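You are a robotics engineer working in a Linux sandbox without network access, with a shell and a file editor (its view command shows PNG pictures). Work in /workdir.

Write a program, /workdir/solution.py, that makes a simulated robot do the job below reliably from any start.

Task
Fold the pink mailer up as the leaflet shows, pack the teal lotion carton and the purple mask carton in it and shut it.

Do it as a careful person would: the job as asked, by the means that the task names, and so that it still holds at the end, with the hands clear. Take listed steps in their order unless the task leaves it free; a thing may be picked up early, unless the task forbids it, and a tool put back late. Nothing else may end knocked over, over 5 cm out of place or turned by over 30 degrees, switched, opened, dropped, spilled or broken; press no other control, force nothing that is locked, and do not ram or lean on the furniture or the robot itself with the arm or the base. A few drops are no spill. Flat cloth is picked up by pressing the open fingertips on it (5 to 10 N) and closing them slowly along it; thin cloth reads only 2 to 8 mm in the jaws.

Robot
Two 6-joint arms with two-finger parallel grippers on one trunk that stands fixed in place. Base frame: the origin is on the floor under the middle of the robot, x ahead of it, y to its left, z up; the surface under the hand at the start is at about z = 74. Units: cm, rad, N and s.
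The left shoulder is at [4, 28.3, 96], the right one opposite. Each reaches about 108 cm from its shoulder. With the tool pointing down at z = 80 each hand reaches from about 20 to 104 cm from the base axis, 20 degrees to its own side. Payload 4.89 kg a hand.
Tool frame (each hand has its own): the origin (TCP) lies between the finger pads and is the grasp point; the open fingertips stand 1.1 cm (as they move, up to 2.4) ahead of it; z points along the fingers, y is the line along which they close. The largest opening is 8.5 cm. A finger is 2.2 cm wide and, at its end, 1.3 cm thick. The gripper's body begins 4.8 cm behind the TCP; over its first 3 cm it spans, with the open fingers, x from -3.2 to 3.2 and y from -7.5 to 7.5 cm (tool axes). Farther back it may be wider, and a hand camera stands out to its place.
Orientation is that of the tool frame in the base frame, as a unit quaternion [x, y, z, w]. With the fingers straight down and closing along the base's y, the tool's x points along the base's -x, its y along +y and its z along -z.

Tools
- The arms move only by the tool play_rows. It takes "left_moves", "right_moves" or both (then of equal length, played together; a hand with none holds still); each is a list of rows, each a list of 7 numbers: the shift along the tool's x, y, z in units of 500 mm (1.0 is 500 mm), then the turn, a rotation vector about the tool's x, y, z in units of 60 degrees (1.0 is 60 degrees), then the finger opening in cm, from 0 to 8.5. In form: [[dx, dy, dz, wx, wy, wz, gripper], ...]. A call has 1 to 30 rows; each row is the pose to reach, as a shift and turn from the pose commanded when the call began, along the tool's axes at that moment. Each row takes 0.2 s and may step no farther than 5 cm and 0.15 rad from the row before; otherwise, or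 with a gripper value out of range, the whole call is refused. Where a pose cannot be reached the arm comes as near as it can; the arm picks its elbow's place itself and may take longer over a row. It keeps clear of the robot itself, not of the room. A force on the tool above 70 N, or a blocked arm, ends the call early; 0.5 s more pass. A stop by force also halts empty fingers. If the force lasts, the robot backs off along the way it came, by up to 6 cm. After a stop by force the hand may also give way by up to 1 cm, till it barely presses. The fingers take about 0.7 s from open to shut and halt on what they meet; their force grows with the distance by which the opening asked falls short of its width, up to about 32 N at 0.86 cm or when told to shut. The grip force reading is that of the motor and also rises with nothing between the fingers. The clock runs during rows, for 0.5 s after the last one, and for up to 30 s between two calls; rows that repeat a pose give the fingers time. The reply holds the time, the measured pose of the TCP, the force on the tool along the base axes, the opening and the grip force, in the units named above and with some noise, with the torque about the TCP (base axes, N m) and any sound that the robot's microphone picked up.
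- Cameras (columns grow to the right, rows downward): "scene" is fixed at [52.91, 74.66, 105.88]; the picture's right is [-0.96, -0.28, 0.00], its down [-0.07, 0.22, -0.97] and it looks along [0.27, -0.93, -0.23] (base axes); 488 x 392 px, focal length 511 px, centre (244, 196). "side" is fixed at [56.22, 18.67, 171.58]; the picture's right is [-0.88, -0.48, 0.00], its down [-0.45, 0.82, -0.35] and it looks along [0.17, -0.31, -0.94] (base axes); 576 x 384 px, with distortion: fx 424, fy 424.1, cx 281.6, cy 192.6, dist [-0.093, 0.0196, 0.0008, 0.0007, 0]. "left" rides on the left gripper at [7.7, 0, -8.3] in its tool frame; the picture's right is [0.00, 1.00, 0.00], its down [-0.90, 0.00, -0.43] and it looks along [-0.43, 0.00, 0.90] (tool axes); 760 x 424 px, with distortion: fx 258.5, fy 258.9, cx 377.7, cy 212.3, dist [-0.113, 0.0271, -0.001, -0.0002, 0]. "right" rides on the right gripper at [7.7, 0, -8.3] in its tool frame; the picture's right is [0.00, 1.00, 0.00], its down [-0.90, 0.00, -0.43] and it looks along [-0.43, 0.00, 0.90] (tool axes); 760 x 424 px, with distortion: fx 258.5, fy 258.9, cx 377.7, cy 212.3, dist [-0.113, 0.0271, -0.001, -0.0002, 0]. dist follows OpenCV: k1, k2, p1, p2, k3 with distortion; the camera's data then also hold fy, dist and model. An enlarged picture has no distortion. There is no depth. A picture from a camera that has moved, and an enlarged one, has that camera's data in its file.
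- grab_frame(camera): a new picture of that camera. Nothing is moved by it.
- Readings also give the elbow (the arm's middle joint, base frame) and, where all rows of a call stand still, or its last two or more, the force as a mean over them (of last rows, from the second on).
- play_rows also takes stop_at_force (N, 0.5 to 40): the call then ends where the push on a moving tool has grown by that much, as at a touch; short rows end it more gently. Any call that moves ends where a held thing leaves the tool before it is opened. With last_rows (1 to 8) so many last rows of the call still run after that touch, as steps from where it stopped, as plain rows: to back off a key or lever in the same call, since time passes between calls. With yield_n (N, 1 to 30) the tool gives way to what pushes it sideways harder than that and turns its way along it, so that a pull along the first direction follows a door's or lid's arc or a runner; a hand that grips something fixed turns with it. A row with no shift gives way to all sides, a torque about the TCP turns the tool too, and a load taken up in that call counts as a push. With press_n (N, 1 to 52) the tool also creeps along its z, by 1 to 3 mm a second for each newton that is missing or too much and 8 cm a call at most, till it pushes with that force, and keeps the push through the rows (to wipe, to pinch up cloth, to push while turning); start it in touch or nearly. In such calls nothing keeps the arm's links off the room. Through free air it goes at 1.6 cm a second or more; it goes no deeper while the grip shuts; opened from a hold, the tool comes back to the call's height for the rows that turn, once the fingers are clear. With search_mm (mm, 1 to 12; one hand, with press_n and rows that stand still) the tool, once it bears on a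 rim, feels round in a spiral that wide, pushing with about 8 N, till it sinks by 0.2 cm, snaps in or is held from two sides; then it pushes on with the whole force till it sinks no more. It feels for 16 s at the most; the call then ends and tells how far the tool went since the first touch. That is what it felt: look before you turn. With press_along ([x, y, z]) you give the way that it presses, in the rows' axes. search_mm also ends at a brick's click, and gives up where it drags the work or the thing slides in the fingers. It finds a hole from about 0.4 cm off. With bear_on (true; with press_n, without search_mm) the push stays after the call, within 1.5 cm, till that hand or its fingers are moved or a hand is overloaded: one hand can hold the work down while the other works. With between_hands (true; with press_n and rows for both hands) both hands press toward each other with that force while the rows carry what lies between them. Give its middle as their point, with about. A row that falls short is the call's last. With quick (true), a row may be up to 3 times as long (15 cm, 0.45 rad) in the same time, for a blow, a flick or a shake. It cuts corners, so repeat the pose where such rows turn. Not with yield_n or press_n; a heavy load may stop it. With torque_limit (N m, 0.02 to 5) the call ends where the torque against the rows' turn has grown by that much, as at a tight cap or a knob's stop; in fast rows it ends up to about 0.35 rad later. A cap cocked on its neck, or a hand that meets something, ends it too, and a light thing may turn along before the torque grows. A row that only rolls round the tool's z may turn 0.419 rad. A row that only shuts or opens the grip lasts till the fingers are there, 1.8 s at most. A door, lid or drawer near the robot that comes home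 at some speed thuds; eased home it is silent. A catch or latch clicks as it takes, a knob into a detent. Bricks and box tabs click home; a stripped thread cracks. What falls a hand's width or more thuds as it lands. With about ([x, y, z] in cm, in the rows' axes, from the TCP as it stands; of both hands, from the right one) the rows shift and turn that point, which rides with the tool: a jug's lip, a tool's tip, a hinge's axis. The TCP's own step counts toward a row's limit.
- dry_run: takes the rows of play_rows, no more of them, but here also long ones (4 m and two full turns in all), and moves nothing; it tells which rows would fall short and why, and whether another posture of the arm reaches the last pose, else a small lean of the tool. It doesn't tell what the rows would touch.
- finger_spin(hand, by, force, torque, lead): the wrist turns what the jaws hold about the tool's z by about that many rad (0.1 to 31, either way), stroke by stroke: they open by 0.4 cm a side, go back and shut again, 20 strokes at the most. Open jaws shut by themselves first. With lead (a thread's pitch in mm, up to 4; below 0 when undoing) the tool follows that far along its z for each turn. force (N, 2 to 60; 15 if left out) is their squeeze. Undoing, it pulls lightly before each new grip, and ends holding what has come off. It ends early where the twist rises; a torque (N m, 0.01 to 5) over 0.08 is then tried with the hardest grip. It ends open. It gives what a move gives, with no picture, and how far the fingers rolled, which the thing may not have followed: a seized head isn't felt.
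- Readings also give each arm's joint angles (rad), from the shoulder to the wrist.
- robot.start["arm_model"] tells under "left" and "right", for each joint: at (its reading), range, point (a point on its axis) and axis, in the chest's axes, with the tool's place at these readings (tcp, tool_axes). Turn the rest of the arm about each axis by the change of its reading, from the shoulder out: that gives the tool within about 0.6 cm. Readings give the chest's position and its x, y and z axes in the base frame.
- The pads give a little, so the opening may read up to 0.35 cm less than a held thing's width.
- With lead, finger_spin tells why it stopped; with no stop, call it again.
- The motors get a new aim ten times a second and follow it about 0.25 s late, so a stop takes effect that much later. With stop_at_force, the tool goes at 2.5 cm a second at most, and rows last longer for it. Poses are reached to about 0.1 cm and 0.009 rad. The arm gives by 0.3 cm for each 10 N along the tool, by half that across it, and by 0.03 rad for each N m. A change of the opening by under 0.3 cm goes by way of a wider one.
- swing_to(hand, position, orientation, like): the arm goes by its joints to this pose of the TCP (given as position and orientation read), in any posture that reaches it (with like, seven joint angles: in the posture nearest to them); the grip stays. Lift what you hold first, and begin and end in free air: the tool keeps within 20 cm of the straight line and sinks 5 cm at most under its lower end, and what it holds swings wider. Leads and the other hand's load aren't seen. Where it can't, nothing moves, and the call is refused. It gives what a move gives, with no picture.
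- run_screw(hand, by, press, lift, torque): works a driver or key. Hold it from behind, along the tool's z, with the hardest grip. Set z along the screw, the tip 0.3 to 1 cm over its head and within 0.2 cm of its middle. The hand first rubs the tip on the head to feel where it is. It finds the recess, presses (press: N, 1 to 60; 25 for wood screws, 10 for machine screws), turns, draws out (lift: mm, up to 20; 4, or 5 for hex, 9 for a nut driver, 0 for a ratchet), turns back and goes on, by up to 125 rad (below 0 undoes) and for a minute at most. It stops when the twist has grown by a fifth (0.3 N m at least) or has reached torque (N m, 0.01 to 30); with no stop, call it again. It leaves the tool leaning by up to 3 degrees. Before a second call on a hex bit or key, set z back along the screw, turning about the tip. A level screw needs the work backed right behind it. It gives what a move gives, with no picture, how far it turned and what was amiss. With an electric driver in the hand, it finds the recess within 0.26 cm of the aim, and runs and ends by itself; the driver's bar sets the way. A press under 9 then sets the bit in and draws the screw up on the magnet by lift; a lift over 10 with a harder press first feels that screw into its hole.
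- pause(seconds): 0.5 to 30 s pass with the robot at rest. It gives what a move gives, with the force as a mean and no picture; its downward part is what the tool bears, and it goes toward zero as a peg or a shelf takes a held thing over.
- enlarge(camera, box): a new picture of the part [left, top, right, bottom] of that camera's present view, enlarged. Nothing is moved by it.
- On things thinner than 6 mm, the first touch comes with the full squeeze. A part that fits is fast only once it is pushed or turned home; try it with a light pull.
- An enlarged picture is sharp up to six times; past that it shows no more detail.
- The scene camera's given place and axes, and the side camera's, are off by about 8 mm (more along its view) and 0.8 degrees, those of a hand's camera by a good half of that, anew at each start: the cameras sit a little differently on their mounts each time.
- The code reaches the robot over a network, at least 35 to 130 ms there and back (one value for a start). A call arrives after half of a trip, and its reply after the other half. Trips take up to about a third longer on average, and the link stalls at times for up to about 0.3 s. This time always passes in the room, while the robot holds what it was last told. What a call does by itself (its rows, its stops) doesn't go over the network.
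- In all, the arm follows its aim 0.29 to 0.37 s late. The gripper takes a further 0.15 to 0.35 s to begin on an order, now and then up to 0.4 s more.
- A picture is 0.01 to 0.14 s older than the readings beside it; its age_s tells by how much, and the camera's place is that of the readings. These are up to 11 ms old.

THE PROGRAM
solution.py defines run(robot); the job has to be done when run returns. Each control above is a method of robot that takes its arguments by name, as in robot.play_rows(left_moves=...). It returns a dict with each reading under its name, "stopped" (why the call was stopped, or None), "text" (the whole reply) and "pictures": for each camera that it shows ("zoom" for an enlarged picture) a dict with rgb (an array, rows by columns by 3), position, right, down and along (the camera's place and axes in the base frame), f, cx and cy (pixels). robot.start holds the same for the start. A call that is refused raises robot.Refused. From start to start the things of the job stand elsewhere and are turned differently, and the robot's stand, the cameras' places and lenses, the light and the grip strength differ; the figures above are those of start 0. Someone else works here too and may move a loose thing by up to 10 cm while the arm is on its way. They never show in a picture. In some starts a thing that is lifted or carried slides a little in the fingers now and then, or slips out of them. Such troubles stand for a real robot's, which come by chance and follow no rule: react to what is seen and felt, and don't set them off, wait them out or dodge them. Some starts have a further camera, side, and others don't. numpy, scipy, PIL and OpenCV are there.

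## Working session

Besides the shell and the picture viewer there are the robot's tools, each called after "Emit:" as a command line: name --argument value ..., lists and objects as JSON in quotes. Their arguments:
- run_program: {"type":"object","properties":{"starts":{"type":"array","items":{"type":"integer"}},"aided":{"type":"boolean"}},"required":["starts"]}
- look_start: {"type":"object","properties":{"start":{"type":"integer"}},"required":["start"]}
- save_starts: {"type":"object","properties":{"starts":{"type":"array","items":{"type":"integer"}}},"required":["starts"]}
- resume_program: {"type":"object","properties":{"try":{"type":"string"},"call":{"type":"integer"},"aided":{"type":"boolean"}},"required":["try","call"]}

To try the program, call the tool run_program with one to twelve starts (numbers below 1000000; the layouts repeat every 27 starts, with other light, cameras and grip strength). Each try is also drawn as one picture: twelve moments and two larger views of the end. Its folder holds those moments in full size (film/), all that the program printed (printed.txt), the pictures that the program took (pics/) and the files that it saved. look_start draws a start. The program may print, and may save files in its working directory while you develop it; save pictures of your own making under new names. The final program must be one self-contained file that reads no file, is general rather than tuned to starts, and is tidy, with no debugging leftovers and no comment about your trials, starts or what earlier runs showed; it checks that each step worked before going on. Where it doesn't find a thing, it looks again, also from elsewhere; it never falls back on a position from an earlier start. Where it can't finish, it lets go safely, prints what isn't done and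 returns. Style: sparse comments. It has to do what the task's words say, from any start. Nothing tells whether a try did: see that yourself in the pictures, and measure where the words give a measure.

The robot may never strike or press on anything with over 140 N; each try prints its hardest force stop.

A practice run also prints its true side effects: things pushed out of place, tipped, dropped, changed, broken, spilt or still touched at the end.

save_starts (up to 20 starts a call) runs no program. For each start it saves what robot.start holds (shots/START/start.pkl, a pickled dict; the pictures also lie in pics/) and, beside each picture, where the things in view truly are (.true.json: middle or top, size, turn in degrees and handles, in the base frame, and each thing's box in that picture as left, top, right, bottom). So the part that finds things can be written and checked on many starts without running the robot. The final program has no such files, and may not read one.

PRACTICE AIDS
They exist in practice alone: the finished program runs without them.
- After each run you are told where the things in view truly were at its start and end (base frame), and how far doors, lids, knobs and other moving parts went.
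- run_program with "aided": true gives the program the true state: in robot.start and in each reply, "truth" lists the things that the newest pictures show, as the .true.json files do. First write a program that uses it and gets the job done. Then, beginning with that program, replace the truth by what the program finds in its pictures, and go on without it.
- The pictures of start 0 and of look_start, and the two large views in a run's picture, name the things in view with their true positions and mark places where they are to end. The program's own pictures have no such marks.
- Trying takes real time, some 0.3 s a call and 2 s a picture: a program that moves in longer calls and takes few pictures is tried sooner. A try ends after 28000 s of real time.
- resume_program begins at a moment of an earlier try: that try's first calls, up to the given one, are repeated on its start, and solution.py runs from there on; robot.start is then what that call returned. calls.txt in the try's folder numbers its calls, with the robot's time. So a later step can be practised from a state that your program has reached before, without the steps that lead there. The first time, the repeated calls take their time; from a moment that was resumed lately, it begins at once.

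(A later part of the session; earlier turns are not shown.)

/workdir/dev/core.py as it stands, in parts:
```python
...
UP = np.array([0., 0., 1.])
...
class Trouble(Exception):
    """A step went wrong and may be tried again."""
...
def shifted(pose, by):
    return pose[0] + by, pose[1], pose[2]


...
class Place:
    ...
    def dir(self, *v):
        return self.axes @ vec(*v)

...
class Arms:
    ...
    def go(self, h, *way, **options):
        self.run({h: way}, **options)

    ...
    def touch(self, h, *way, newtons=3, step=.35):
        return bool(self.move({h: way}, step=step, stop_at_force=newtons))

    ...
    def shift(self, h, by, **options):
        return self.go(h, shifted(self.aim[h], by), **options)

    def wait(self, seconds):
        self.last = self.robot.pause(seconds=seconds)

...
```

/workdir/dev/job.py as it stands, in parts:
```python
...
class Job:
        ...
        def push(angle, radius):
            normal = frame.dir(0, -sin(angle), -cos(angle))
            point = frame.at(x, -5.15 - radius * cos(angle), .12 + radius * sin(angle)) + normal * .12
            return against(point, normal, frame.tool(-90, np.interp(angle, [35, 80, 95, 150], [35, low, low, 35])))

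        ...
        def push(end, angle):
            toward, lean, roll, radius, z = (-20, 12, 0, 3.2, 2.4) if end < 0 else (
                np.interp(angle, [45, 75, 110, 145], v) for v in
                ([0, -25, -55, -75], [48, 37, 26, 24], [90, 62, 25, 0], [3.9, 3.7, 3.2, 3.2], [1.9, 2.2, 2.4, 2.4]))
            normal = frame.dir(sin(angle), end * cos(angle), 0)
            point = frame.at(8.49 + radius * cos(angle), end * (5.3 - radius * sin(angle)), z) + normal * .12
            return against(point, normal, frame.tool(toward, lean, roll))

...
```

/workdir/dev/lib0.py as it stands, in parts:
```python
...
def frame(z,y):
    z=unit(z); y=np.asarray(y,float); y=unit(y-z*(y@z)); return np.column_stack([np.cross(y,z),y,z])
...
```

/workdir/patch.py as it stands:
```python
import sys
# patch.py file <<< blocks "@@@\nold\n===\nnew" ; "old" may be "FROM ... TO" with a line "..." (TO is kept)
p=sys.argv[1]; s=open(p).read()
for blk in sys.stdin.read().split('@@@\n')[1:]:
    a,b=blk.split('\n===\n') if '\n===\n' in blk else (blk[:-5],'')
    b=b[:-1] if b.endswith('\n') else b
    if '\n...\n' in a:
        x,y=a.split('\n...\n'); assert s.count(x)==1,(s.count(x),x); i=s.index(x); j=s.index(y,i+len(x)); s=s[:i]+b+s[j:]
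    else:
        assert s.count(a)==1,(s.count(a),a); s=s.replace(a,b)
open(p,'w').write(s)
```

```bash
cd /workdir && sed -n 700,935p dev/job.py && cat dev/dbg.py
```

```text
            rolls = np.linspace(-turn / 2, turn / 2, len(track)) * side
            ways.append([against(p, UP, self.spot.on(side).tool(-45, 24, r)) for p, r in zip(track, rolls)])
        arms.both(*([shifted(w[0], 11 * UP)] for w in ways), settle=2)
        if caught:
            self.track(lambda: place_of(self.mailer).at(*MIDDLE))
            lead = place_of(self.mailer).origin - blank.origin + 4 * self.speed
            ways = [[shifted(p, lead * (1 - k / (len(w) - 1))) for k, p in enumerate(w)] for w in ways]
        else:
            self.confirm()
        arms.both(*([shifted(w[0], 2.5 * UP)] for w in ways), step=2.5)
        if arms.move({h: [shifted(w[0], .6 * UP)] for h, w in zip(HANDS, ways)}, step=1, stop_at_force=5):
            raise Trouble('something lies on the blank')
        ways, done, self.seen = {h: [shifted(p, -.75 * UP) for p in w] for h, w in zip(HANDS, ways)}, 0, arms.last['time'] + 2
        for _ in range(6 if caught else 2):
            stopped = (arms.move({h: w[done:done + 1] for h, w in ways.items()}, step=.4, settle=1)
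                       or arms.move({h: w[done + 1:] for h, w in ways.items()}, step=1.5 if caught else .8, settle=1))
            done = np.argmin([np.linalg.norm(p[0] - arms.aim['left'][0]) + np.linalg.norm(q[0] - arms.aim['right'][0]) for p, q in zip(*ways.values())])
            _log('  TEXT', stopped)
            if not stopped or 'force' not in stopped or done == len(way) - 1:
                break
        self.mailer.update(state_of(way[done]))
        arms.run({h: [shifted(arms.aim[h], rise * UP) for rise in (.75, 1.5, 2.8, 11)] for h in HANDS})

    def bring_to_edge(self):
        def in_place():
            blank = self.locate()
            off = blank.origin - self.reversed.origin
            self.see_leaflet(self.views)
            for carton in self.cartons:
                self.see_carton(carton, self.views, 12)
            return abs(wrap(blank.yaw - self.reversed.yaw)) < 6 and abs(off[0]) < 1.5 and abs(off[1]) < 2.5

        def stroke():
            if self.catch(.6):
                self.free_blank()
            self.clear_way()
            self.slide(self.reversed)

        self.free_blank()
        if not in_place():
            self.persist('slide the blank to the edge', stroke, in_place, 8)

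    def carry(self):
        """Carry the mailer by its upright tuck flap to where its front wall overhangs the table."""
        arms, box, goal = self.arms, place_of(self.mailer), self.spot
        side = -1 if box.origin[1] > 0 else 1
        hand, turn = HAND[side], wrap(goal.yaw - box.yaw)
        if abs(turn) > 150 and turn * side > 0:
            turn -= 360 * side
        rolls = [wrap(box.yaw + k) for k in (0, 180)]
        R = rz(min(rolls, key=lambda r: max(abs(r), abs(r + turn)) - .3 * side * r)) @ DOWN
        flap = MAILER.point(self.mailer, 'flap', 0, 26.5)
        arms.go(hand, shifted(arms.aim[hand], 6 * UP), tip(flap + 6 * UP, R, OPEN), tip(flap + 1 * UP, R, OPEN))
        arms.ease(hand, tip(flap - 3.2 * UP, R, OPEN))
        self.pinch(hand)
        held = box.local(arms.aim[hand][0]) * [1, 0, 1] + [0, 5.45, 0]
        way = [(Place(goal.origin, box.yaw + turn * t).at(*held) + 1.2 * UP, rz(turn * t) @ R, SHUT) for t in np.linspace(0, 1, 2 + int(abs(turn) / 16))]
        arms.go(hand, shifted(arms.aim[hand], 1.2 * UP), *way, shifted(way[-1], -1.2 * UP), step=1.6, turn=.1, settle=1, carrying=True)
        self.mailer.update(state_of(goal))
        arms.grip(hand, OPEN)
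        arms.shift(hand, 7 * UP)

    def put_in_place(self, depth=3.5, angle=9):
        def in_place():
            off = place_of(self.mailer).origin - self.spot.origin
            return abs(off[0]) < depth and abs(off[1]) < 3.5 and abs(wrap(self.mailer['yaw'] - self.spot.yaw)) < angle

        if not in_place() and max(abs(self.mailer.get(part, 0)) for part in ('lid', 'flap')) < 15:
            self.persist('carry the mailer into place', self.carry, lambda: self.locate() and in_place(), 4)
        return place_of(self.mailer)

    # Holding

    def pinch(self, hand):
        if not .1 < self.arms.grip(hand, SHUT) < .7:
            raise Trouble('the card is not between the fingers')

    def hold_front(self, side, slack=3., height=2.8, opening=4.5):
        """The hand opposite the working side pinches the front wall and presses the box down."""
        box = self.put_in_place()
        arms, frame, hand = self.arms, box.on(side), HAND[-side]
        pose = (*tip(frame.at(-2.7, -5.15, height), frame.tool(180, 30, -90), 4.5)[:2], opening)
        pose = swung(pose, box.at(0, -5.15, .12), box.dir(1, 0, 0), slack)
        lean = frame.dir(0, -6.1 * cos(min(self.mailer['front'] + slack, 90)), 0)
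        arms.go(hand, shifted(backed(pose, 10), frame.dir(0, -1, 0)), shifted(backed(pose, 5), lean), step=2.5)
        arms.ease(hand, shifted(backed(pose, 2), lean), pose)
        self.pinch(hand)
        arms.bear(hand, 14)
        return self.confirm(HAND[side]).on(side)

    def hold_top(self, side):
        """Two fingertips press on a side wall's outer edge, clear of the lid."""
        arms, frame, hand = self.arms, self.put_in_place().on(side), HAND[side]
        pose = tip(frame.at(9.45, -1.2, 6.2), frame.tool(0, 18, 90), 5)
        arms.go(hand, shifted(pose, frame.dir(4, 0, 8)), shifted(pose, .8 * UP), step=2.5, settle=1)
        arms.bear(hand, 20)
        return self.confirm(HAND[-side]).on(-side)

    def lift_off(self, hand):
        pose = self.arms.aim[hand]
        self.arms.go(hand, shifted(pose, .8 * UP), shifted(pose, 2 * UP), shifted(backed(pose, 6), 8 * UP))

    def let_go(self, hand, opening=4.5, back=9):
        self.arms.grip(hand, opening)
        self.arms.go(hand, backed(self.arms.aim[hand], back), step=2.5)

    # Folding

    def fold_wall(self, wall):
        """Lift the near wall where it overhangs the table and crease it well past upright."""
        arms, side = self.arms, -1 if self.mailer['y'] > 0 else 1
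        pusher, holder = HAND[side], HAND[-side]
        length, x, low, overlap, turn = (21.45, -4.5, 56, 2.4, 180) if wall == 'back' else (6.05, -6.3, 35, 1.8, 0)
        frame = Place(place_of(self.mailer).origin, self.mailer['yaw'] - turn, side)
        hold = against(frame.at(-13.4, 2.3, CARD), UP, frame.tool(180, 56, 90))
        arms.go(holder, shifted(hold, 10 * UP), shifted(hold, 1 * UP), settle=1)
        arms.bear(holder, 22)
        frame = Place(self.confirm(pusher).origin, self.mailer['yaw'] - turn, side)

        def push(angle, radius):
            normal = frame.dir(0, -sin(angle), -cos(angle))
            point = frame.at(x, -5.15 - radius * cos(angle), .12 + radius * sin(angle)) + normal * .12
            return against(point, normal, frame.tool(-90, np.interp(angle, [35, 80, 95, 150], [35, low, low, 35])))

        far = length - overlap + .9
        under = shifted(push(0, far), -(1.45 * overlap + 1.2) * UP)
        before = shifted(under, frame.dir(0, -3.5, 0))
        arms.go(pusher, shifted(before, 14 * UP), before, settle=1)
        arms.ease(pusher, under, short=1.2)
        arms.go(pusher, *[push(a, far) for a in (0, 15, 30, 45, 60, 75, 85)], *[push(a, 4.4) for a in range(90, 140, 8)], step=1.4)
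        arms.go(pusher, push(165, 4.4), step=.4)
        arms.wait(10)
        arms.go(pusher, *[push(a, 4.4) for a in np.linspace(165, 70, 6)], backed(push(70, 4.4), 6), step=1.2)
        self.lift_off(holder)

    def raise_wall(self, wall):
        def fold():
            if wall == 'front':
                self.put_in_place(.7, 4)
            elif not self.mailer.get(wall):
                self.bring_to_edge()
            self.fold_wall(wall)

        def upright():
            ears = {f'{h} {wall} ear': -12 for h in HANDS}
            self.locate(*[{wall: a, **ears} for a in (88, 70, 45)], {wall: 0, **dict.fromkeys(ears, 0)})
            return self.mailer[wall] > 80

        self.persist(f'fold the {wall} wall up', fold, upright)

    def fold_ears(self, frame):
        arms, hand = self.arms, HAND[frame.side]

        def push(end, angle):
            toward, lean, roll, radius, z = (-20, 12, 0, 3.2, 2.4) if end < 0 else (
                np.interp(angle, [45, 75, 110, 145], v) for v in
                ([0, -25, -55, -75], [48, 37, 26, 24], [90, 62, 25, 0], [3.9, 3.7, 3.2, 3.2], [1.9, 2.2, 2.4, 2.4]))
            normal = frame.dir(sin(angle), end * cos(angle), 0)
            point = frame.at(8.49 + radius * cos(angle), end * (5.3 - radius * sin(angle)), z) + normal * .12
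            return against(point, normal, frame.tool(toward, lean, roll))

        def sweep(end):
            """Fold the ear well over; if it jams, begin again a little higher."""
            start = shifted(push(end, -30), frame.dir(0, 2 * end, 0))
            for rise in (0, .5, 1):
                if not arms.touch(hand, *[shifted(push(end, a), rise * UP) for a in np.linspace(-30, 158, 13)], newtons=15, step=.8):
                    break
                arms.go(hand, shifted(arms.aim[hand], frame.dir(2.5, 0, 0)), step=1)
                arms.go(hand, shifted(arms.aim[hand], frame.dir(0, -2 * (end > 0), 7)), shifted(start, frame.dir(0, -5 * (end > 0), 7 * (end < 0))), start, step=2.5)
            else:
                raise Trouble('an ear is jammed')
            arms.wait(5)
            arms.go(hand, *[push(end, a) for a in (140, 120, 100, 80)], step=.45)

        start = shifted(push(1, -30), frame.dir(0, 2, 0))
        outside = shifted(start, frame.dir(6, 0, 1))
        arms.go(hand, shifted(outside, frame.dir(4, -6, 6)), outside, start, step=2.5)
        sweep(1)
        arms.shift(hand, frame.dir(2.3, 0, 0))
        start = shifted(push(-1, -30), frame.dir(0, -2, 0))
        arms.go(hand, shifted(arms.aim[hand], frame.dir(0, -2, 7)), shifted(start, 7 * UP), start, step=2.5)
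        sweep(-1)
        arms.go(hand, shifted(arms.aim[hand], frame.dir(1.5, 0, 0)), shifted(arms.aim[hand], frame.dir(3.5, 0, 7)), step=2)

    def turn_ears_in(self, side):
        def fold():
            self.fold_ears(self.hold_front(side))
            self.let_go(HAND[-side])

        def folded():
            self.locate(*[on_side(side, {'front ear': a, 'back ear': b}) for a in (85, 20) for b in (85, 20)])
            return min(self.mailer[f'{HAND[side]} {wall} ear'] for wall in ('front', 'back')) > 60

        self.persist(f'fold the {HAND[side]} ears in', fold, folded)

    def right_back_wall(self, frame):
        """Push the lid from behind until the back wall stands upright."""
        arms, hand = self.arms, HAND[frame.side]

        def push(angle):
            normal = frame.dir(0, sin(angle), -cos(angle))
            return against(frame.at(10.8, 5.15 + 11 * cos(angle), 11 * sin(angle)) + normal * .12, normal, frame.tool(0, 50, 90))

        outside = frame.dir(5, 0, 2)
        arms.go(hand, shifted(push(58), outside), push(58), *[push(a) for a in (70, 80, 90, 96)], step=2.5, settle=1)
        arms.go(hand, push(80), shifted(push(80), outside), step=2.5)

    def nudge_ears(self, frame):
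        """An ear that has sprung out would jam the rising wall."""
        arms, hand = self.arms, HAND[frame.side]
        for y, z in ((-1.8, 7), (1.8, 0)):
            outside, inside = (against(frame.at(x, y, 2), frame.dir(1, 0, 0), frame.tool(-50, 28)) for x in (11, 7.9))
            arms.go(hand, shifted(outside, frame.dir(z / 3, 0, z)), outside, step=2.5)
            arms.go(hand, inside, step=.8, settle=2)
            arms.go(hand, shifted(inside, frame.dir(1.6, 0, 0)), step=.3)
        arms.go(hand, outside, shifted(outside, frame.dir(4, -2, 4)))

    def roll_side(self, frame):
        """Raise the side wall, roll its inner wall over and press the tab into its slot."""
        arms, hand, holder = self.arms, HAND[frame.side], HAND[-frame.side]

        def lead(x, z, lean, grip):
            """Pose with the tip of the finger nearer the box at (x, z)."""
            R = rotv(np.cross(UP, frame.dir(1, 0, 0)) * np.radians(lean)) @ frame.tool(-90, 10)
            return tip(frame.at(x, -.6, z) + frame.dir(cos(lean), 0, -sin(lean)) * (grip / 2 + .375), R, grip)

        def raising(angle):
            lean, grip = np.interp(angle, [20, 90], [45, 28]), np.interp(angle, [45, 90], [0, 5.5])
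            return lead(8.82 + 10.2 * cos(angle) + .5 * sin(angle), 10.2 * sin(angle) - .3 * cos(angle) - .3, lean, grip)

        def tucking(angle):
            lean, first = np.interp(angle, [0, 90, 135, 170], [28, 22, 12, 0]), min(angle, 90)
            gap = .12 + .375 * abs(cos(angle + lean))
            x = 8.82 - .68 * sin(first) - 4.1 * sin(angle) + gap * cos(angle)
            z = 6.22 + .68 * cos(first) + 4.1 * cos(angle) + gap * sin(angle)
            return lead(x, z + np.interp(angle, [150, 180], [-.3, .5]), lean, 5.5 if angle < 70 else min(5.5, (9.05 - x) / cos(lean) - .375))


# ---- debug layer
import sys as _sys, pickle as _pickle, time as _time
np.set_printoptions(precision=2, suppress=True, linewidth=170)
_LOG=open('log.txt','w',buffering=1); _T={}; _CALLS=[0]; _NOW=[0]
_SH={'front wall':'F','back wall':'B','lid':'L','tuck flap':'T','right front ear':'rfe','left front ear':'lfe','right back ear':'rbe','left back ear':'lbe','right outer wall':'ro','left outer wall':'lo','right wall top':'rt','left wall top':'lt','right inner wall':'ri','left inner wall':'li','left lid wing':'lw','right lid wing':'rw'}
_ME={'front':'F','back':'B','lid':'L','flap':'T','right front ear':'rfe','left front ear':'lfe','right back ear':'rbe','left back ear':'lbe','right outer':'ro','left outer':'lo','right top':'rt','left top':'lt','right inner':'ri','left inner':'li','left wing':'lw','right wing':'rw'}
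def _log(*a): print(*a,file=_LOG)
def _truth(r):
    t=r.get('truth') or []
    if isinstance(t,dict): t=t.get('things',t)
    return {x['name'].replace('pink mailer ',''):x for x in t}
def _tstr(T):
    m=T.get('pink mailer')
    return (f"{m['centre']} {m['yaw']:.0f} t{m['tilt']:.0f} " if m else '')+' '.join(f"{s}={T[k]['now']:.0f}" for k,s in _SH.items() if k in T and abs(T[k]['now'])>.9)
def _cstr(T): return ' '.join(f"{k[:4]}{v['centre']}{v['yaw']:.0f}t{v['tilt']:.0f}" for k,v in T.items() if 'carton' in k)
def _where():
    f=_sys._getframe(2)
    while f and not isinstance(f.f_locals.get('self'),Job): f=f.f_back
    return f'{f.f_code.co_name}:{f.f_lineno}' if f else '?'
class _Spy:
    def __init__(s,r): s._r=r; s.start=r.start; s.Refused=r.Refused
    def __getattr__(s,n):
        def call(**k):
            if _CALLS[0]>MAXCALLS or _NOW[0]>MAXTIME: raise SystemExit('call limit')
            _CALLS[0]+=1; r=getattr(s._r,n)(**k); T=_truth(r); _NOW[0]=r.get('time',_NOW[0])
            if n=='grab_frame': _T.update(T)
            elif n=='dry_run': _log(f'#{_CALLS[0]} dry',_where(),*k,r['text'][:110].replace('\n',' '))
            elif n!='enlarge':
                w=_where(); f=' '.join(f"{h[0]}F{np.round(r.get(h+'_mean force',r[h+'_ft_force']),0)}g{r[h+'_opening']:.2f}" for h in HANDS)
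                z=' '.join(f"{h[0]}{np.round(r[h+'_position'],1)}" for h in HANDS if h+'_moves' in k)
                _log(f"#{_CALLS[0]} t{r['time']:.0f} {w} {z} {f} | {_tstr(T)}",_cstr(T) if w[:3] in('pic','par','put') else '',r.get('heard') or '',('STOP '+r['stopped'][:90]) if r['stopped'] else '',*[x[:60] for x in r if 'reach' in x])
            return r
        return call
_fit=fit; _Q=[]
def fit(shape,views,guess,spread,*a,**k):
    st,q=_fit(shape,views,guess,spread,*a,**k); _Q.append(round(float(q),2)); return st,q
def _mstr(m): return f"[{m['x']:.2f} {m['y']:.2f}] {wrap(m['yaw']):.1f} "+' '.join(f"{s}={m[k]:.0f}" for k,s in _ME.items() if abs(m.get(k,0))>.9)
def _wrap(name,after):
    old=getattr(Job,name)
    def new(self,*a,**k):
        _Q.clear(); t=_time.time(); r=old(self,*a,**k); after(self,r,a,_time.time()-t); return r
    setattr(Job,name,new)
def _m(self,r,a,dt):
    _log(f'  SEE {r} n{len(a[0])} q{_Q} {dt:.1f}s',_mstr(self.mailer),'\n   TRUE',_tstr(_T))
def _c(self,r,a,dt):
    c=self.cartons[a[0]]; t=_T.get(a[0].name,{})
    _log(f"  SEE {a[0].colour} {r} q{_Q} [{c['x']:.2f} {c['y']:.2f}] {c['yaw']:.1f} TRUE",t.get('centre'),t.get('yaw'))
_wrap('see_leaflet',lambda s,r,a,dt:_log('  LEAF',r,_Q,s.leaflet and _mstr(s.leaflet),s.catch() and np.round(s.catch(),1))); _wrap('see_mailer',_m); _wrap('see_carton',_c)
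_wrap('survey',lambda s,r,a,dt:_log('  SURVEY',_Q,_mstr(s.mailer),'edge',round(s.edge,2),'centre',s.spot.origin[1],*[c.mount for c in s.cameras.values()]))
def _snap(job,h):
    job.robot.grab_frame(camera='scene'); v=job.look(h); st,q=_fit(MAILER,v,job.mailer,looseness(job.mailer))
    return f'  SNAP #{_CALLS[0]} q{q:.2f} {_mstr(st)} TRUE {_tstr(_T)}'
_F={}
_wrap('survey',lambda s,r,a,dt:_F.update(on=np.hypot(s.mailer['x']-76.1,s.mailer['y']+19.8)<2.5))
def _fault(job,hand):
    if _F.get('on') and hand=='right':
        _F['on']=0; job.arms.grip(hand,6); raise Trouble('injected')
    return ''
_print=print; _NP=[0]
def print(*a,**k):
    _print(*a,**k)
    if 'file' not in k: _print('PRINT',*a,file=_LOG)
def _save(job,k):
    d={n:v for n,v in job.__dict__.items() if n in('top','mailer','edge','clutter','leaflet','home')}
    d['cams']={h:(c.mount,c.white) for h,c in job.cameras.items()}; d['cartons']={c.colour:v for c,v in job.cartons.items()}
    d['spot']=job.spot and (job.spot.origin,job.reversed.origin); _pickle.dump(d,open(f'job{k}.pkl','wb'))
_run=run
def run(robot):
    steps=Job.steps
    def some(job):
        if RESUME:
            d=_pickle.loads(RESUME); cams=d.pop('cams'); job.__dict__.update(d)
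            for h,(m,w) in cams.items(): job.cameras[h].mount,job.cameras[h].white=m,w
            job.cartons={c:d['cartons'][c.colour] for c in (TEAL,PURPLE) if c.colour in d['cartons']}
            job.spot,job.reversed=Place(d['spot'][0],-90),Place(d['spot'][1],90); job.locate()
        for k,(what,step) in enumerate(steps(job)):
            if FIRST<=k<=LAST:
                _save(job,k); _log(f'=== step {k} {what} after call {_CALLS[0]}'); yield what,step
        _save(job,LAST+1)
    Job.steps=some
    _run(_Spy(robot))
```

```bash
cd /workdir && python3 patch.py dev/job.py <<'E'
@@@
        def sweep(end):
...
    def turn_ears_in(self, side):
===
        for end in (1, -1):
            start = shifted(push(end, -30), frame.dir(0, 2 * end, 0))
            way_in = [frame.dir(10, -6, 7), frame.dir(6, 0, 1)] if end > 0 else [7 * UP]
            for rise in (0, .5, 1):
                arms.go(hand, *[shifted(start, by) for by in way_in], start, step=2.5)
                jammed = arms.touch(hand, *[shifted(push(end, a), rise * UP) for a in np.linspace(-30, 158, 13)], newtons=15, step=.8)
                if not jammed:
                    arms.wait(5)
                    arms.go(hand, *[push(end, a) for a in (140, 120, 100, 80)], step=.45)
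                arms.shift(hand, frame.dir(2.3 if end > 0 else 1.5, 0, 0))
                arms.go(hand, shifted(arms.aim[hand], frame.dir(0, -2, 7) if end > 0 else frame.dir(2, 0, 7)), step=2.5)
                if not jammed:
                    break
            else:
                raise Trouble('an ear is jammed')


E
sed -n '/def fold_ears/,/def right_back_wall/p' dev/job.py; sed -n '/def touch/,/def bear/p' dev/core.py; sed -n '/def roll_side/,$p' dev/job.py
```

```text
    def fold_ears(self, frame):
        arms, hand = self.arms, HAND[frame.side]

        def push(end, angle):
            toward, lean, roll, radius, z = (-20, 12, 0, 3.2, 2.4) if end < 0 else (
                np.interp(angle, [45, 75, 110, 145], v) for v in
                ([0, -25, -55, -75], [48, 37, 26, 24], [90, 62, 25, 0], [3.9, 3.7, 3.2, 3.2], [1.9, 2.2, 2.4, 2.4]))
            normal = frame.dir(sin(angle), end * cos(angle), 0)
            point = frame.at(8.49 + radius * cos(angle), end * (5.3 - radius * sin(angle)), z) + normal * .12
            return against(point, normal, frame.tool(toward, lean, roll))

        for end in (1, -1):
            start = shifted(push(end, -30), frame.dir(0, 2 * end, 0))
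            way_in = [frame.dir(10, -6, 7), frame.dir(6, 0, 1)] if end > 0 else [7 * UP]
            for rise in (0, .5, 1):
                arms.go(hand, *[shifted(start, by) for by in way_in], start, step=2.5)
                jammed = arms.touch(hand, *[shifted(push(end, a), rise * UP) for a in np.linspace(-30, 158, 13)], newtons=15, step=.8)
                if not jammed:
                    arms.wait(5)
                    arms.go(hand, *[push(end, a) for a in (140, 120, 100, 80)], step=.45)
                arms.shift(hand, frame.dir(2.3 if end > 0 else 1.5, 0, 0))
                arms.go(hand, shifted(arms.aim[hand], frame.dir(0, -2, 7) if end > 0 else frame.dir(2, 0, 7)), step=2.5)
                if not jammed:
                    break
            else:
                raise Trouble('an ear is jammed')

    def turn_ears_in(self, side):
        def fold():
            self.fold_ears(self.hold_front(side))
            self.let_go(HAND[-side])

        def folded():
            self.locate(*[on_side(side, {'front ear': a, 'back ear': b}) for a in (85, 20) for b in (85, 20)])
            return min(self.mailer[f'{HAND[side]} {wall} ear'] for wall in ('front', 'back')) > 60

        self.persist(f'fold the {HAND[side]} ears in', fold, folded)

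    def right_back_wall(self, frame):
    def touch(self, h, *way, newtons=3, step=.35):
        return bool(self.move({h: way}, step=step, stop_at_force=newtons))

    def ease(self, h, *way, short=0.):
        """Move slowly through what should be free air, up to this distance from the end."""
        if self.touch(h, *way, newtons=5, step=1) and np.linalg.norm(self.aim[h][0] - way[-1][0]) > short:
            raise Trouble(f'the {h} hand met something unexpected')

    def reaches(self, h, *way):
        rows = self.rows({h: way}, 60, .8)[h]
        try:
            return 'every row is in reach' in self.robot.dry_run(**{h + '_moves': [as_row(self.aim[h], r) for r in rows]})['text']
        except self.robot.Refused:
            return False

    def grip(self, h, opening):
        self.go(h, (*self.aim[h][:2], opening), settle=1)
        return self.opening(h)

    def shift(self, h, by, **options):
        return self.go(h, shifted(self.aim[h], by), **options)

    def wait(self, seconds):
        self.last = self.robot.pause(seconds=seconds)

    def bear(self, h, newtons):
    def roll_side(self, frame):
        """Raise the side wall, roll its inner wall over and press the tab into its slot."""
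        arms, hand, holder = self.arms, HAND[frame.side], HAND[-frame.side]

        def lead(x, z, lean, grip):
            """Pose with the tip of the finger nearer the box at (x, z)."""
            R = rotv(np.cross(UP, frame.dir(1, 0, 0)) * np.radians(lean)) @ frame.tool(-90, 10)
            return tip(frame.at(x, -.6, z) + frame.dir(cos(lean), 0, -sin(lean)) * (grip / 2 + .375), R, grip)

        def raising(angle):
            lean, grip = np.interp(angle, [20, 90], [45, 28]), np.interp(angle, [45, 90], [0, 5.5])
            return lead(8.82 + 10.2 * cos(angle) + .5 * sin(angle), 10.2 * sin(angle) - .3 * cos(angle) - .3, lean, grip)

        def tucking(angle):
            lean, first = np.interp(angle, [0, 90, 135, 170], [28, 22, 12, 0]), min(angle, 90)
            gap = .12 + .375 * abs(cos(angle + lean))
            x = 8.82 - .68 * sin(first) - 4.1 * sin(angle) + gap * cos(angle)
            z = 6.22 + .68 * cos(first) + 4.1 * cos(angle) + gap * sin(angle)
            return lead(x, z + np.interp(angle, [150, 180], [-.3, .5]), lean, 5.5 if angle < 70 else min(5.5, (9.05 - x) / cos(lean) - .375))

        def lift():
            """Tilt the box so that a finger gets under the flat wall, and stand the wall up."""
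            level = (*arms.pose(holder), SHUT)
            pivot = frame.at(-8.9 if self.mailer.get(holder + ' outer') else -21.5, 0, 0)
            tilt = np.degrees(5.6 / np.linalg.norm(frame.at(21.6, 0, 0) - pivot))
            half, full = (swung(level, pivot, np.cross(frame.dir(1, 0, 0), UP), a) for a in (tilt / 2, tilt))
            under = lead(19.4, 2.1, 45, SHUT)
            outside = shifted(under, frame.dir(5.5, 0, 0))
            arms.go(hand, shifted(outside, 8 * UP), outside)
            arms.go(holder, half, full, step=.6, settle=1)
            arms.go(hand, under, step=1.5)
            arms.go(holder, half, level, step=.6)
            arms.bear(holder, 16)
            arms.go(hand, *[raising(a) for a in range(20, 91, 10)], step=1.2)

        outer, parts = self.mailer.get(hand + ' outer', 0), ((15, 30, 45), (60, 75, 90), (105, 120, 135))
        if outer > 25 and self.mailer[hand + ' top'] > 20:
            astride, parts = lead(4.5 + 6.1 * cos(outer), 4.5 + 6.1 * sin(outer), 45, 8), ((75, 90), parts[-1])
            arms.go(hand, shifted(astride, frame.dir(5, 0, 5)), astride, step=2)
        else:
            lift()
        for part in parts:
            arms.go(hand, *[tucking(a) for a in part], step=.5, settle=2)
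        _log(_fault(self, hand))
        for rise in (0, .7, 1.4):
            for part in ((145, 155), (165, 172), (180,)):
                arms.go(hand, *[shifted(tucking(a), rise * UP) for a in part], step=.5, settle=2)
            if arms.grip(hand, .4) < 1.4:
                break
            arms.go(hand, *[shifted(tucking(a), (rise + .7) * UP) for a in (165, 150, 135)], step=.5, settle=2)
        else:
            raise Trouble('the inner wall has not rolled in')
        arms.shift(hand, -1.5 * UP, step=.3, settle=2)
        arms.grip(hand, 3)
        arms.shift(hand, 6.5 * UP, step=2)

    def press_home(self, frame):
        arms, hand = self.arms, HAND[frame.side]
        pose = tip(frame.at(8.45, -.6, 6.4), frame.tool(-90, 10))
        arms.go(hand, shifted(pose, 2 * UP), settle=3)
        arms.go(hand, shifted(pose, -.85 * UP), step=.4, settle=3)
        arms.go(hand, shifted(pose, 1 * UP), shifted(pose, 7 * UP), step=1.5)

    def lock_side(self, side):
        def roll():
            frame = self.hold_front(side)
            if self.mailer.get(HAND[side] + ' outer', 0) < 25:
                if not self.mailer.get(HAND[-side] + ' outer'):
                    self.right_back_wall(frame)
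                self.nudge_ears(frame)
            self.roll_side(frame)
            self.let_go(HAND[-side])
            self.press_home(frame)

        def locked():
            others = [(0, 0, 0), (40, 0, 0), (15, 70, 0), (52, 52, 45), (75, 50, 50)]
            self.locate(on_side(side, ROLLED), *[on_side(side, dict(zip(ROLLED, angles))) for angles in others])
            return self.mailer[HAND[side] + ' inner'] == ROLLED['inner'] and self.mailer[HAND[side] + ' outer'] > 85

        self.persist(f'lock the {HAND[side]} side wall', roll, locked)

    def fold_wing(self, frame):
        arms, hand = self.arms, HAND[frame.side]

        def push(angle, radius=4.3):
            normal = frame.dir(sin(angle), cos(angle), 0)
            point = frame.at(7.7 + radius * cos(angle), np.interp(angle, [100, 170], [4.8, 5.6]) - radius * sin(angle), 11.6) + normal * .12
            toward, lean, roll = (np.interp(angle, [0, 20, 60, 100, 150], v) for v in
                                  ([0, 0, -25, -60, -85], [50, 46, 34, 26, 28], [90, 90, 60, 25, 0]))
            return against(point, normal, frame.tool(toward, lean, roll))

        start = shifted(push(0), frame.dir(0, 2.6, 0))
        outside = shifted(start, frame.dir(5, 0, 2))
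        arms.go(hand, shifted(outside, frame.dir(3, -4, 4)), outside, start, step=2.5)
        for part in np.linspace(0, 180, 18).reshape(6, 3):
            arms.go(hand, *[push(a) for a in part], step=.8)
        arms.wait(4)
        out = shifted(push(85), frame.dir(2, 0, 0))
        arms.go(hand, *[push(a) for a in (160, 140, 120, 100, 85)], out, shifted(out, frame.dir(4, -3, 5)), step=1.2)

    def turn_wing_in(self, side):
        name = HAND[side] + ' wing'

        def fold():
            self.fold_wing(self.hold_front(side, -1.5, 3.9, 2.8))
            self.let_go(HAND[-side], 2.5)

        self.persist(f'fold the {name} in', fold, lambda: self.locate(*[{name: a} for a in (96, 60, 25, 0)]) and self.mailer[name] > 84)

    def lid_angle(self):
        return self.mailer['back'] + self.mailer.get('lid', 0) - 90

    def fold_flap(self, frame):
        arms, hand = self.arms, HAND[frame.side]

        def hold(lid, lean, grip=SHUT):
            y, z = flap_crease(lid) + 2.2 * vec(-sin(lean), cos(lean))
            return (*tip(frame.at(1.5, y, z), frame.tool(-90, lean, 90), 7)[:2], grip)

        lid = max(self.lid_angle(), 0)
        lean = np.clip(lid + self.mailer.get('flap', 0), 0, 75)
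        pinch = hold(lid, lean, 7)
        arms.go(hand, shifted(backed(pinch, 8), frame.dir(8, -4, 0)), backed(pinch, 6), step=2.5)
        arms.ease(hand, pinch)
        self.pinch(hand)
        way = [hold(lid + (-13 - lid) * t, lean + (81 - lean) * t) for t in np.linspace(0, 1, 13)]
        arms.go(hand, *way, step=1.5, turn=.1)
        arms.wait(8)
        arms.go(hand, hold(-8, 45), turn=.1)
        self.let_go(hand, 5)

    def shut_lid(self, frame):
        arms, hand = self.arms, HAND[frame.side]

        def jaws(lid, flap=None, lean=0.):
            """One fingertip on the lid behind the flap's crease, the other on the flap or wide open."""
            crease, below, grip = flap_crease(lid), np.interp(lid, [0, 40], [1.3, 2.4]), OPEN
            back = crease + below * vec(sin(lid), -cos(lid)) + .12 * vec(cos(lid), sin(lid))
            if flap is not None:
                a = lid + flap
                span = back - crease - vec(.12 * cos(a) - 3.4 * sin(a), .12 * sin(a) + 3.4 * cos(a))
                lean, grip = np.degrees(np.arctan2(span[1], span[0])), np.linalg.norm(span)
            y, z = back - grip / 2 * vec(cos(lean), sin(lean))
            return tip(frame.at(0, y, z - np.interp(lid, [20, 50], [0, .45])), frame.tool(-90, lean, 90), grip)

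        first = min(self.lid_angle() - 8, 45)
        above = shifted(jaws(first, lean=12), 7.5 * UP)
        arms.go(hand, shifted(above, frame.dir(8, -7, 2)), shifted(above, frame.dir(0, -4, 1)), above, step=2.5)
        arms.ease(hand, jaws(first))
        arms.go(hand, *[jaws(first + (50 - first) * t, lean=-14 * t ** .5) for t in np.linspace(0, 1, 7)], step=.8)
        for part in ((40, 52, 64, 75), (90, 100, 110)):
            arms.go(hand, *[jaws(50, a) for a in part], step=.5, turn=.07, settle=1)
        arms.go(hand, jaws(55, 110), jaws(60, 110), jaws(65, 108), step=.5, turn=.07, settle=1)
        arms.go(hand, jaws(66, lean=20), *[jaws(a, lean=10) for a in (72, 80, 86, 91)], step=.5, turn=.07)
        arms.wait(10)
        arms.go(hand, shifted(arms.aim[hand], 2 * UP), step=1)
        arms.shift(hand, 12 * UP)

    def right_front_wall(self, frame):
        """The tuck flap spreads the front wall on its way in; push it back against the flap."""
        arms, hand = self.arms, HAND[frame.side]
        outside, home = (against(frame.at(0, y, 4.2), frame.dir(0, -1, 0), frame.tool(-90, 30)) for y in (-8.5, -5.1))
        arms.go(hand, shifted(outside, 7 * UP), outside, step=2.5)
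        arms.touch(hand, home, newtons=12, step=.5)
        arms.wait(2)
        arms.go(hand, outside, shifted(outside, 9 * UP), step=1.5)

    def close(self):
        def shut():
            side = -1 if self.mailer['y'] > 0 else 1
            frame = self.hold_top(-side)
            if self.mailer.get('flap', 0) < 30:
                self.fold_flap(frame)
                self.glance(side, *LIDS[1:])
            if self.mailer['flap'] < 30:
                raise Trouble('the tuck flap is not folded')
            self.shut_lid(frame)
            self.glance(side, *LIDS)
            if self.mailer['lid'] > 75:
                self.right_front_wall(frame)
            self.lift_off(HAND[-side])

        self.persist('shut the lid', shut, lambda: self.locate(*LIDS) and self.mailer['lid'] > 75)

    def steps(self):
        yield 'find the things', self.survey
        for wall in ('back', 'front'):
            yield f'fold the {wall} wall up', lambda: self.raise_wall(wall)
        for side in (1, -1):
            yield f'fold the {HAND[side]} ears in', lambda: self.turn_ears_in(side)
        for side in (-1, 1):
            yield f'lock the {HAND[side]} side wall', lambda: self.lock_side(side)
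        for carton in (TEAL, PURPLE):
            yield f'pack the {carton.name}', lambda: self.pack(carton)
        for side in (1, -1):
            yield f'fold the {HAND[side]} wing in', lambda: self.turn_wing_in(side)
        yield 'shut the lid', self.close


def run(robot):
    job = Job(robot)
    steps = job.steps()
    for what, step in steps:
        try:
            step()
        except (Trouble, Defeat, robot.Refused) as trouble:
            print(f'Stopped: {trouble}. Not done: ' + ', '.join([what] + [later for later, _ in steps]) + '.')
            job.retreat()
            return
    print('The mailer is folded, packed and shut.')
```

```bash
cd /workdir && cat dev/core.py | sed -n 60,229p; cat t25.py
```

```text
    Z = rotv(-lean) @ R @ DOWN
    return np.r_[lean[:2], np.arctan2(Z[1, 0], Z[0, 0])]


def join(a):
    return rotv([a[0], a[1], 0]) @ rotv([0, 0, a[2]]) @ DOWN


def tip_length(grip):
    return np.sqrt(5.7 ** 2 - max(grip / 2 - .68, 0) ** 2) - 3.31


def tip(point, R, grip=SHUT):
    """Pose that puts the middle of the fingertips at the point."""
    return point - R[:, 2] * tip_length(grip), R, grip


def against(point, normal, R, grip=SHUT):
    """Pose in which the fingertips just touch the face with this outward normal."""
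    x, y, z = np.abs(normal @ R)
    return tip(point + normal * (1.1 * x + grip / 2 * y + max(.75 * y, 1.3 * y - .6 * z)), R, grip)


def shifted(pose, by):
    return pose[0] + by, pose[1], pose[2]


def backed(pose, by):
    return shifted(pose, -by * pose[1][:, 2])


def swung(pose, pivot, axis, deg):
    R = rotv(axis * np.radians(deg))
    return pivot + R @ (pose[0] - pivot), R @ pose[1], pose[2]


def as_row(start, pose):
    shift, turn = (pose[0] - start[0]) @ start[1] / 50, turn_between(start[1], pose[1]) / np.radians(60)
    return [float(v) for v in (*shift, *turn, np.clip(pose[2], SHUT, OPEN))]


class Place:
    """Frame on the table: x to the right (mirrored for side -1), y ahead, z up."""

    def __init__(self, origin, yaw=-90., side=1):
        self.origin, self.yaw, self.side = np.asarray(origin, float), yaw, side
        self.axes = rz(yaw) @ np.diag([side, 1., 1.])

    def on(self, side):
        return Place(self.origin, self.yaw, side)

    def at(self, *p):
        return self.origin + self.axes @ vec(*p)

    def dir(self, *v):
        return self.axes @ vec(*v)

    def local(self, p):
        return (np.asarray(p) - self.origin) @ self.axes

    def tool(self, toward=0., lean=0., roll=0.):
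        """Tool leaning toward an azimuth; at roll 0 its camera is on the near side, at 90 toward +x."""
        axis = np.cross(UP, self.dir(cos(toward), sin(toward), 0))
        return rotv(axis * np.radians(lean)) @ rz(self.yaw + 90 + self.side * roll) @ DOWN


class Arms:
    def __init__(self, robot):
        self.robot, self.last = robot, robot.start
        self.aim = {}
        for h in HANDS:
            grip = self.opening(h)
            self.aim[h] = (*self.pose(h), min(grip, OPEN) if grip > .45 else SHUT)

    def pose(self, h):
        return vec(*self.last[h + '_position']), Rot.from_quat(self.last[h + '_orientation']).as_matrix()

    def opening(self, h):
        return self.last[h + '_opening']

    def fingertips(self, h):
        p, R, grip = self.aim[h]
        return p + R[:, 2] * tip_length(grip)

    def force(self, h):
        return vec(*self.last.get(h + '_mean force', self.last[h + '_ft_force']))

    def rows(self, ways, step, turn):
        now = {h: self.aim[h] for h in ways}
        rows = {h: [] for h in ways}
        for k in range(max(map(len, ways.values()))):
            goal = {h: w[min(k, len(w) - 1)] for h, w in ways.items()}
            ends = {h: (split(now[h][1]), split(goal[h][1])) for h in ways}
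            n = max(max(np.linalg.norm(goal[h][0] - now[h][0]) / step, np.linalg.norm(b - a) * 1.15 / turn)
                    for h, (a, b) in ends.items())
            n = max(1, int(np.ceil(n - 1e-6)))
            for h, (a, b) in ends.items():
                (p, _, g), (q, _, e) = now[h], goal[h]
                rows[h] += [(p + (q - p) * t, join(a + (b - a) * t), g + (e - g) * t) for t in np.arange(1, n + 1) / n]
            now = goal
        return rows

    def move(self, ways, step=3.5, turn=.14, settle=0, carrying=False, **options):
        """Play waypoints (position, orientation, opening) per hand; returns why it stopped, if it did."""
        rows = {h: r + r[-1:] * settle for h, r in self.rows(ways, step, turn).items()}
        while any(rows.values()):
            moves = {h + '_moves': [as_row(self.aim[h], pose) for pose in r[:30]] for h, r in rows.items()}
            self.last = reply = self.robot.play_rows(**moves, **options)
            stopped, played = reply['stopped'], max(map(len, moves.values()))
            if stopped:
                row = re.search(r'row (\d+)', stopped)
                played = min(played, int(row.group(1))) if row else played
            elif any('out of reach' in key for key in reply):
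                stopped = 'out of reach'
            for h, r in rows.items():
                goal = r[played - 1]
                self.aim[h] = (*self.pose(h), goal[2]) if stopped or 'press_n' in options else goal
            if stopped and (carrying or 'left the tool' not in stopped):
                return stopped
            if stopped:
                rows = self.rows({h: r[played - 1:] for h, r in rows.items()}, step * 1.01, turn * 1.01)
            else:
                rows = {h: r[played:] for h, r in rows.items()}

    def rest(self, ways, **options):
        """End in free air, where the measured pose is the commanded one; a press leaves the two apart."""
        self.run(ways, settle=2, **options)
        for h in ways:
            self.aim[h] = (*self.pose(h), self.aim[h][2])

    def run(self, ways, **options):
        stopped = self.move(ways, **options)
        if stopped:
            raise Trouble(f'a move was stopped: {stopped}')

    def go(self, h, *way, **options):
        self.run({h: way}, **options)

    def both(self, left, right, **options):
        self.run({'left': left, 'right': right}, **options)

    def touch(self, h, *way, newtons=3, step=.35):
        return bool(self.move({h: way}, step=step, stop_at_force=newtons))

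    def ease(self, h, *way, short=0.):
        """Move slowly through what should be free air, up to this distance from the end."""
        if self.touch(h, *way, newtons=5, step=1) and np.linalg.norm(self.aim[h][0] - way[-1][0]) > short:
            raise Trouble(f'the {h} hand met something unexpected')

    def reaches(self, h, *way):
        rows = self.rows({h: way}, 60, .8)[h]
        try:
            return 'every row is in reach' in self.robot.dry_run(**{h + '_moves': [as_row(self.aim[h], r) for r in rows]})['text']
        except self.robot.Refused:
            return False

    def grip(self, h, opening):
        self.go(h, (*self.aim[h][:2], opening), settle=1)
        return self.opening(h)

    def shift(self, h, by, **options):
        return self.go(h, shifted(self.aim[h], by), **options)

    def wait(self, seconds):
        self.last = self.robot.pause(seconds=seconds)

    def bear(self, h, newtons):
        """Press straight down and keep pressing."""
        along = [float(v) for v in -UP @ self.aim[h][1]]
        self.go(h, self.aim[h], settle=6, press_n=newtons, press_along=along, bear_on=True)
__name__='x'; exec(open('mock.py').read())
L=pickle.load(open('leaflets.pkl','rb'))
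_log=lambda *a:print(*a) if 'NOTE' in a[0] else None; _snap=lambda *a:''; _fault=lambda *a:''
class M(Mock):
    def play_rows(s,**k):
        r=super().play_rows(**k); r['time']=s.t
        for h in HANDS: r[h+'_ft_force']=[-30,0,5]
        return r
st=Job.strain
def strain(j,along,way,turns,hard,*a): print('   strain',round(along,1),way.round(2),np.round(turns)); st(j,along,way,turns,hard,*a)
Job.strain=strain
for s in (4,13,6):
    T=things(s); m=T['pink mailer']; r=M(s); j=Job(r); j.edge=layout(s)[0]
    j.mailer=dict(x=m['centre'][0],y=m['centre'][1],z=74,yaw=m['yaw']); j.leaflet=dict(L[s],z=74); j.home=dict(j.leaflet)
    j.spot=Place([j.edge+7.6,0,74],-90); j.reversed=Place([72.5,0,74],90); j.clutter=Plan.x<0
    j.cartons={}
    Job.see_mailer=lambda j,v,o=({},),radius=0,good=0: j.mailer.update(o[0]) or True
    Job.see_carton=lambda *a: True; Job.look=lambda j,*h:[None]; Job.see_leaflet=lambda *a:True
    w=j.watch; n=[0]
    def watch(a):
        n[0]+=1; w(a)
        if n[0]>2: raise SystemExit
        c=j.crease('front')
        if s==6 and n[0]==2: j.leaflet.update(state_of(Place(c.at(4,28,0),c.yaw)))
    j.watch=watch
    try: j.pull_free()
    except (SystemExit,Trouble,Defeat) as e: print(repr(e),r.t)
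j.mailer.update({'right outer':52,'right top':55}); j.roll_side(j.spot.on(1)); j.mailer.update({'right outer':0}); j.roll_side(j.spot.on(1))
```

```bash
cd /workdir && grep -h "fold_ears" runs/068_start*/log.txt | cut -c1-150 | sed -n 1,22p; diff dev/job_v68.py dev/job.py | grep -A22 "def push(end" | head -5; sed -n '/def fold_ears/,/def turn_ears_in/p' dev/job_v68.py | tail -18
```

```text
#82 t197 fold_ears:1407 r[ 73.2 -13.4  77.7] lF[-2. -1. 14.]g0.27 rF[0. 0. 0.]g0.00 | [61.8, -1.5, 74.1] -86 t0 F=87 B=86 lfe=-11 rbe=-13 lbe=-13 rt=1
#83 t204 fold_ears:1408 r[64.  -8.  78.7] lF[-3.  1. 16.]g0.32 rF[ 0. -0.  1.]g0.00 | [61.8, -1.5, 74.2] -86 t0 F=87 B=78 rfe=-11 lfe=-11 rbe=148 rt=1
#84 t205 fold_ears:1408 r[64.3 -7.5 78.7] lF[-1.  1. 14.]g0.28 rF[ 0. -1.  0.]g0.00 | [61.8, -1.5, 74.1] -86 t0 F=87 B=76 rfe=-11 lfe=-11 rbe=153 rt=1
#85 t211 fold_ears:1409  lF[-1.  1. 13.]g0.28 rF[-0. -0.  0.]g0.00 | [61.9, -1.5, 74.2] -86 t0 F=87 B=75 rfe=-11 lfe=-11 rbe=153 rt=1 lt=1   
#86 t214 fold_ears:1410 r[ 64.  -12.8  78.3] lF[-1.  2. 12.]g0.28 rF[0. 1. 1.]g0.00 | [61.9, -1.5, 74.2] -86 t0 F=87 B=75 rfe=-11 lfe=-11 rbe=90 lbe=-
#87 t215 fold_ears:1411 r[ 64.3 -15.1  78.4] lF[ 0.  3. 11.]g0.28 rF[-0.  0.  0.]g0.00 | [61.9, -1.5, 74.2] -86 t0 F=87 B=75 rfe=-11 lfe=-11 rbe=90 lb
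#88 t219 fold_ears:1413 r[ 52.3 -13.   78.8] lF[-2. -1. 12.]g0.28 rF[ 0.  1. -1.]g0.00 | [61.8, -1.5, 74.2] -86 t0 F=87 B=75 rfe=-11 lfe=-11 rbe=90 lb
#89 t225 fold_ears:1414 r[59.7 -8.2 78.8] lF[ 0. -1. 11.]g0.28 rF[ 0. -0.  0.]g0.00 | [61.9, -1.5, 74.2] -86 t0 F=87 B=75 rfe=156 lfe=-11 rbe=90 lbe=-
#90 t230 fold_ears:1415  lF[-1.  0. 13.]g0.28 rF[ 0. -0.  0.]g0.00 | [61.9, -1.5, 74.2] -86 t0 F=87 B=75 rfe=155 lfe=-11 rbe=90 lbe=-13 rt=1 lt=1   
#91 t234 fold_ears:1416 r[ 60.1 -12.3  78.8] lF[-1. -0. 13.]g0.28 rF[-1.  0.  1.]g0.00 | [61.9, -1.5, 74.2] -86 t0 F=87 B=75 rfe=89 lfe=-11 rbe=90 lbe
#92 t235 fold_ears:1417 r[ 60.3 -15.8  85.9] lF[ 0.  1. 13.]g0.28 rF[ 0.  0. -1.]g0.00 | [61.9, -1.5, 74.2] -86 t0 F=87 B=75 rfe=72 lfe=-11 rbe=90 lbe
#103 t260 fold_ears:1407 l[72.  11.9 77.6] lF[1. 3. 1.]g0.00 rF[-2.  1. 14.]g0.33 | [62.2, -1.5, 74.2] -87 t0 F=87 B=76 rfe=73 lfe=-11 rbe=90 lbe=-13 
#104 t267 fold_ears:1408 l[63.4  5.3 78.6] lF[-0.  0. -1.]g0.00 rF[-3. -1. 16.]g0.33 | [62.2, -1.5, 74.2] -87 t0 F=87 B=77 rfe=73 lfe=-11 rbe=90 lbe=1
#105 t268 fold_ears:1408 l[63.7  4.8 78.6] lF[-0.  0.  1.]g0.00 rF[-2. -2. 12.]g0.33 | [62.2, -1.5, 74.1] -87 t0 F=87 B=75 rfe=73 lfe=-11 rbe=90 lbe=1
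#106 t274 fold_ears:1409  lF[-1.  0.  0.]g0.00 rF[-1. -0. 13.]g0.29 | [62.2, -1.5, 74.1] -87 t0 F=87 B=75 rfe=73 lfe=-11 rbe=90 lbe=150 lt=1   
#107 t277 fold_ears:1410 l[62.8 10.2 78.3] lF[0. 0. 0.]g0.00 rF[ 1.  1. 13.]g0.29 | [62.2, -1.5, 74.2] -87 t0 F=87 B=75 rfe=73 lfe=-11 rbe=90 lbe=88 r
#108 t278 fold_ears:1411 l[62.6 12.5 78.3] lF[-0. -0. -0.]g0.00 rF[ 0. -1. 13.]g0.29 | [62.2, -1.5, 74.2] -87 t0 F=87 B=75 rfe=73 lfe=-11 rbe=90 lbe=8
#109 t282 fold_ears:1413 l[51.1  8.7 78.8] lF[0. 1. 0.]g0.00 rF[-2.  1. 16.]g0.29 | [62.2, -1.5, 74.1] -87 t0 F=87 B=75 rfe=73 lfe=-11 rbe=90 lbe=88 r
#110 t288 fold_ears:1414 l[59.1  5.  78.8] lF[ 1.  0. -0.]g0.00 rF[ 1.  0. 13.]g0.29 | [62.2, -1.5, 74.2] -87 t0 F=87 B=75 rfe=73 lfe=157 rbe=90 lbe=8
#111 t294 fold_ears:1415  lF[1. 0. 0.]g0.00 rF[-1. -1. 14.]g0.29 | [62.2, -1.5, 74.2] -87 t0 F=87 B=75 rfe=73 lfe=156 rbe=90 lbe=88 rt=1 lt=1   
#112 t297 fold_ears:1416 l[59.   9.3 78.9] lF[0. 0. 1.]g0.00 rF[-2. -1. 15.]g0.29 | [62.2, -1.5, 74.2] -87 t0 F=87 B=75 rfe=73 lfe=83 rbe=90 lbe=88 rt
#113 t298 fold_ears:1417 l[58.8 12.8 85.8] lF[-1.  0.  0.]g0.00 rF[-1. -1. 14.]g0.29 | [62.2, -1.5, 74.2] -87 t0 F=87 B=75 rfe=73 lfe=73 rbe=90 lbe=88
            point = frame.at(8.49 + radius * cos(angle), end * (5.3 - radius * sin(angle)), z) + normal * .12
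            return against(point, normal, frame.tool(toward, lean, roll))

        start = shifted(push(1, -30), frame.dir(0, 2, 0))
        outside = shifted(start, frame.dir(6, 0, 1))
        arms.go(hand, shifted(outside, frame.dir(4, -6, 6)), outside, start, step=2.5)
        arms.go(hand, *[push(1, a) for a in np.linspace(-30, 158, 13)], step=.8)
        arms.wait(5)
        arms.go(hand, *[push(1, a) for a in (140, 120, 100, 80)], step=.45)
        arms.shift(hand, frame.dir(2.3, 0, 0))
        start = shifted(push(-1, -30), frame.dir(0, -2, 0))
        arms.go(hand, shifted(arms.aim[hand], frame.dir(0, -2, 7)), shifted(start, 7 * UP), start, step=2.5)
        arms.go(hand, *[push(-1, a) for a in np.linspace(-30, 158, 13)], step=.8)
        arms.wait(5)
        arms.go(hand, *[push(-1, a) for a in (140, 120, 100, 80)], step=.45)
        arms.go(hand, shifted(arms.aim[hand], frame.dir(1.5, 0, 0)), shifted(arms.aim[hand], frame.dir(3.5, 0, 7)), step=2)

    def turn_ears_in(self, side):
```

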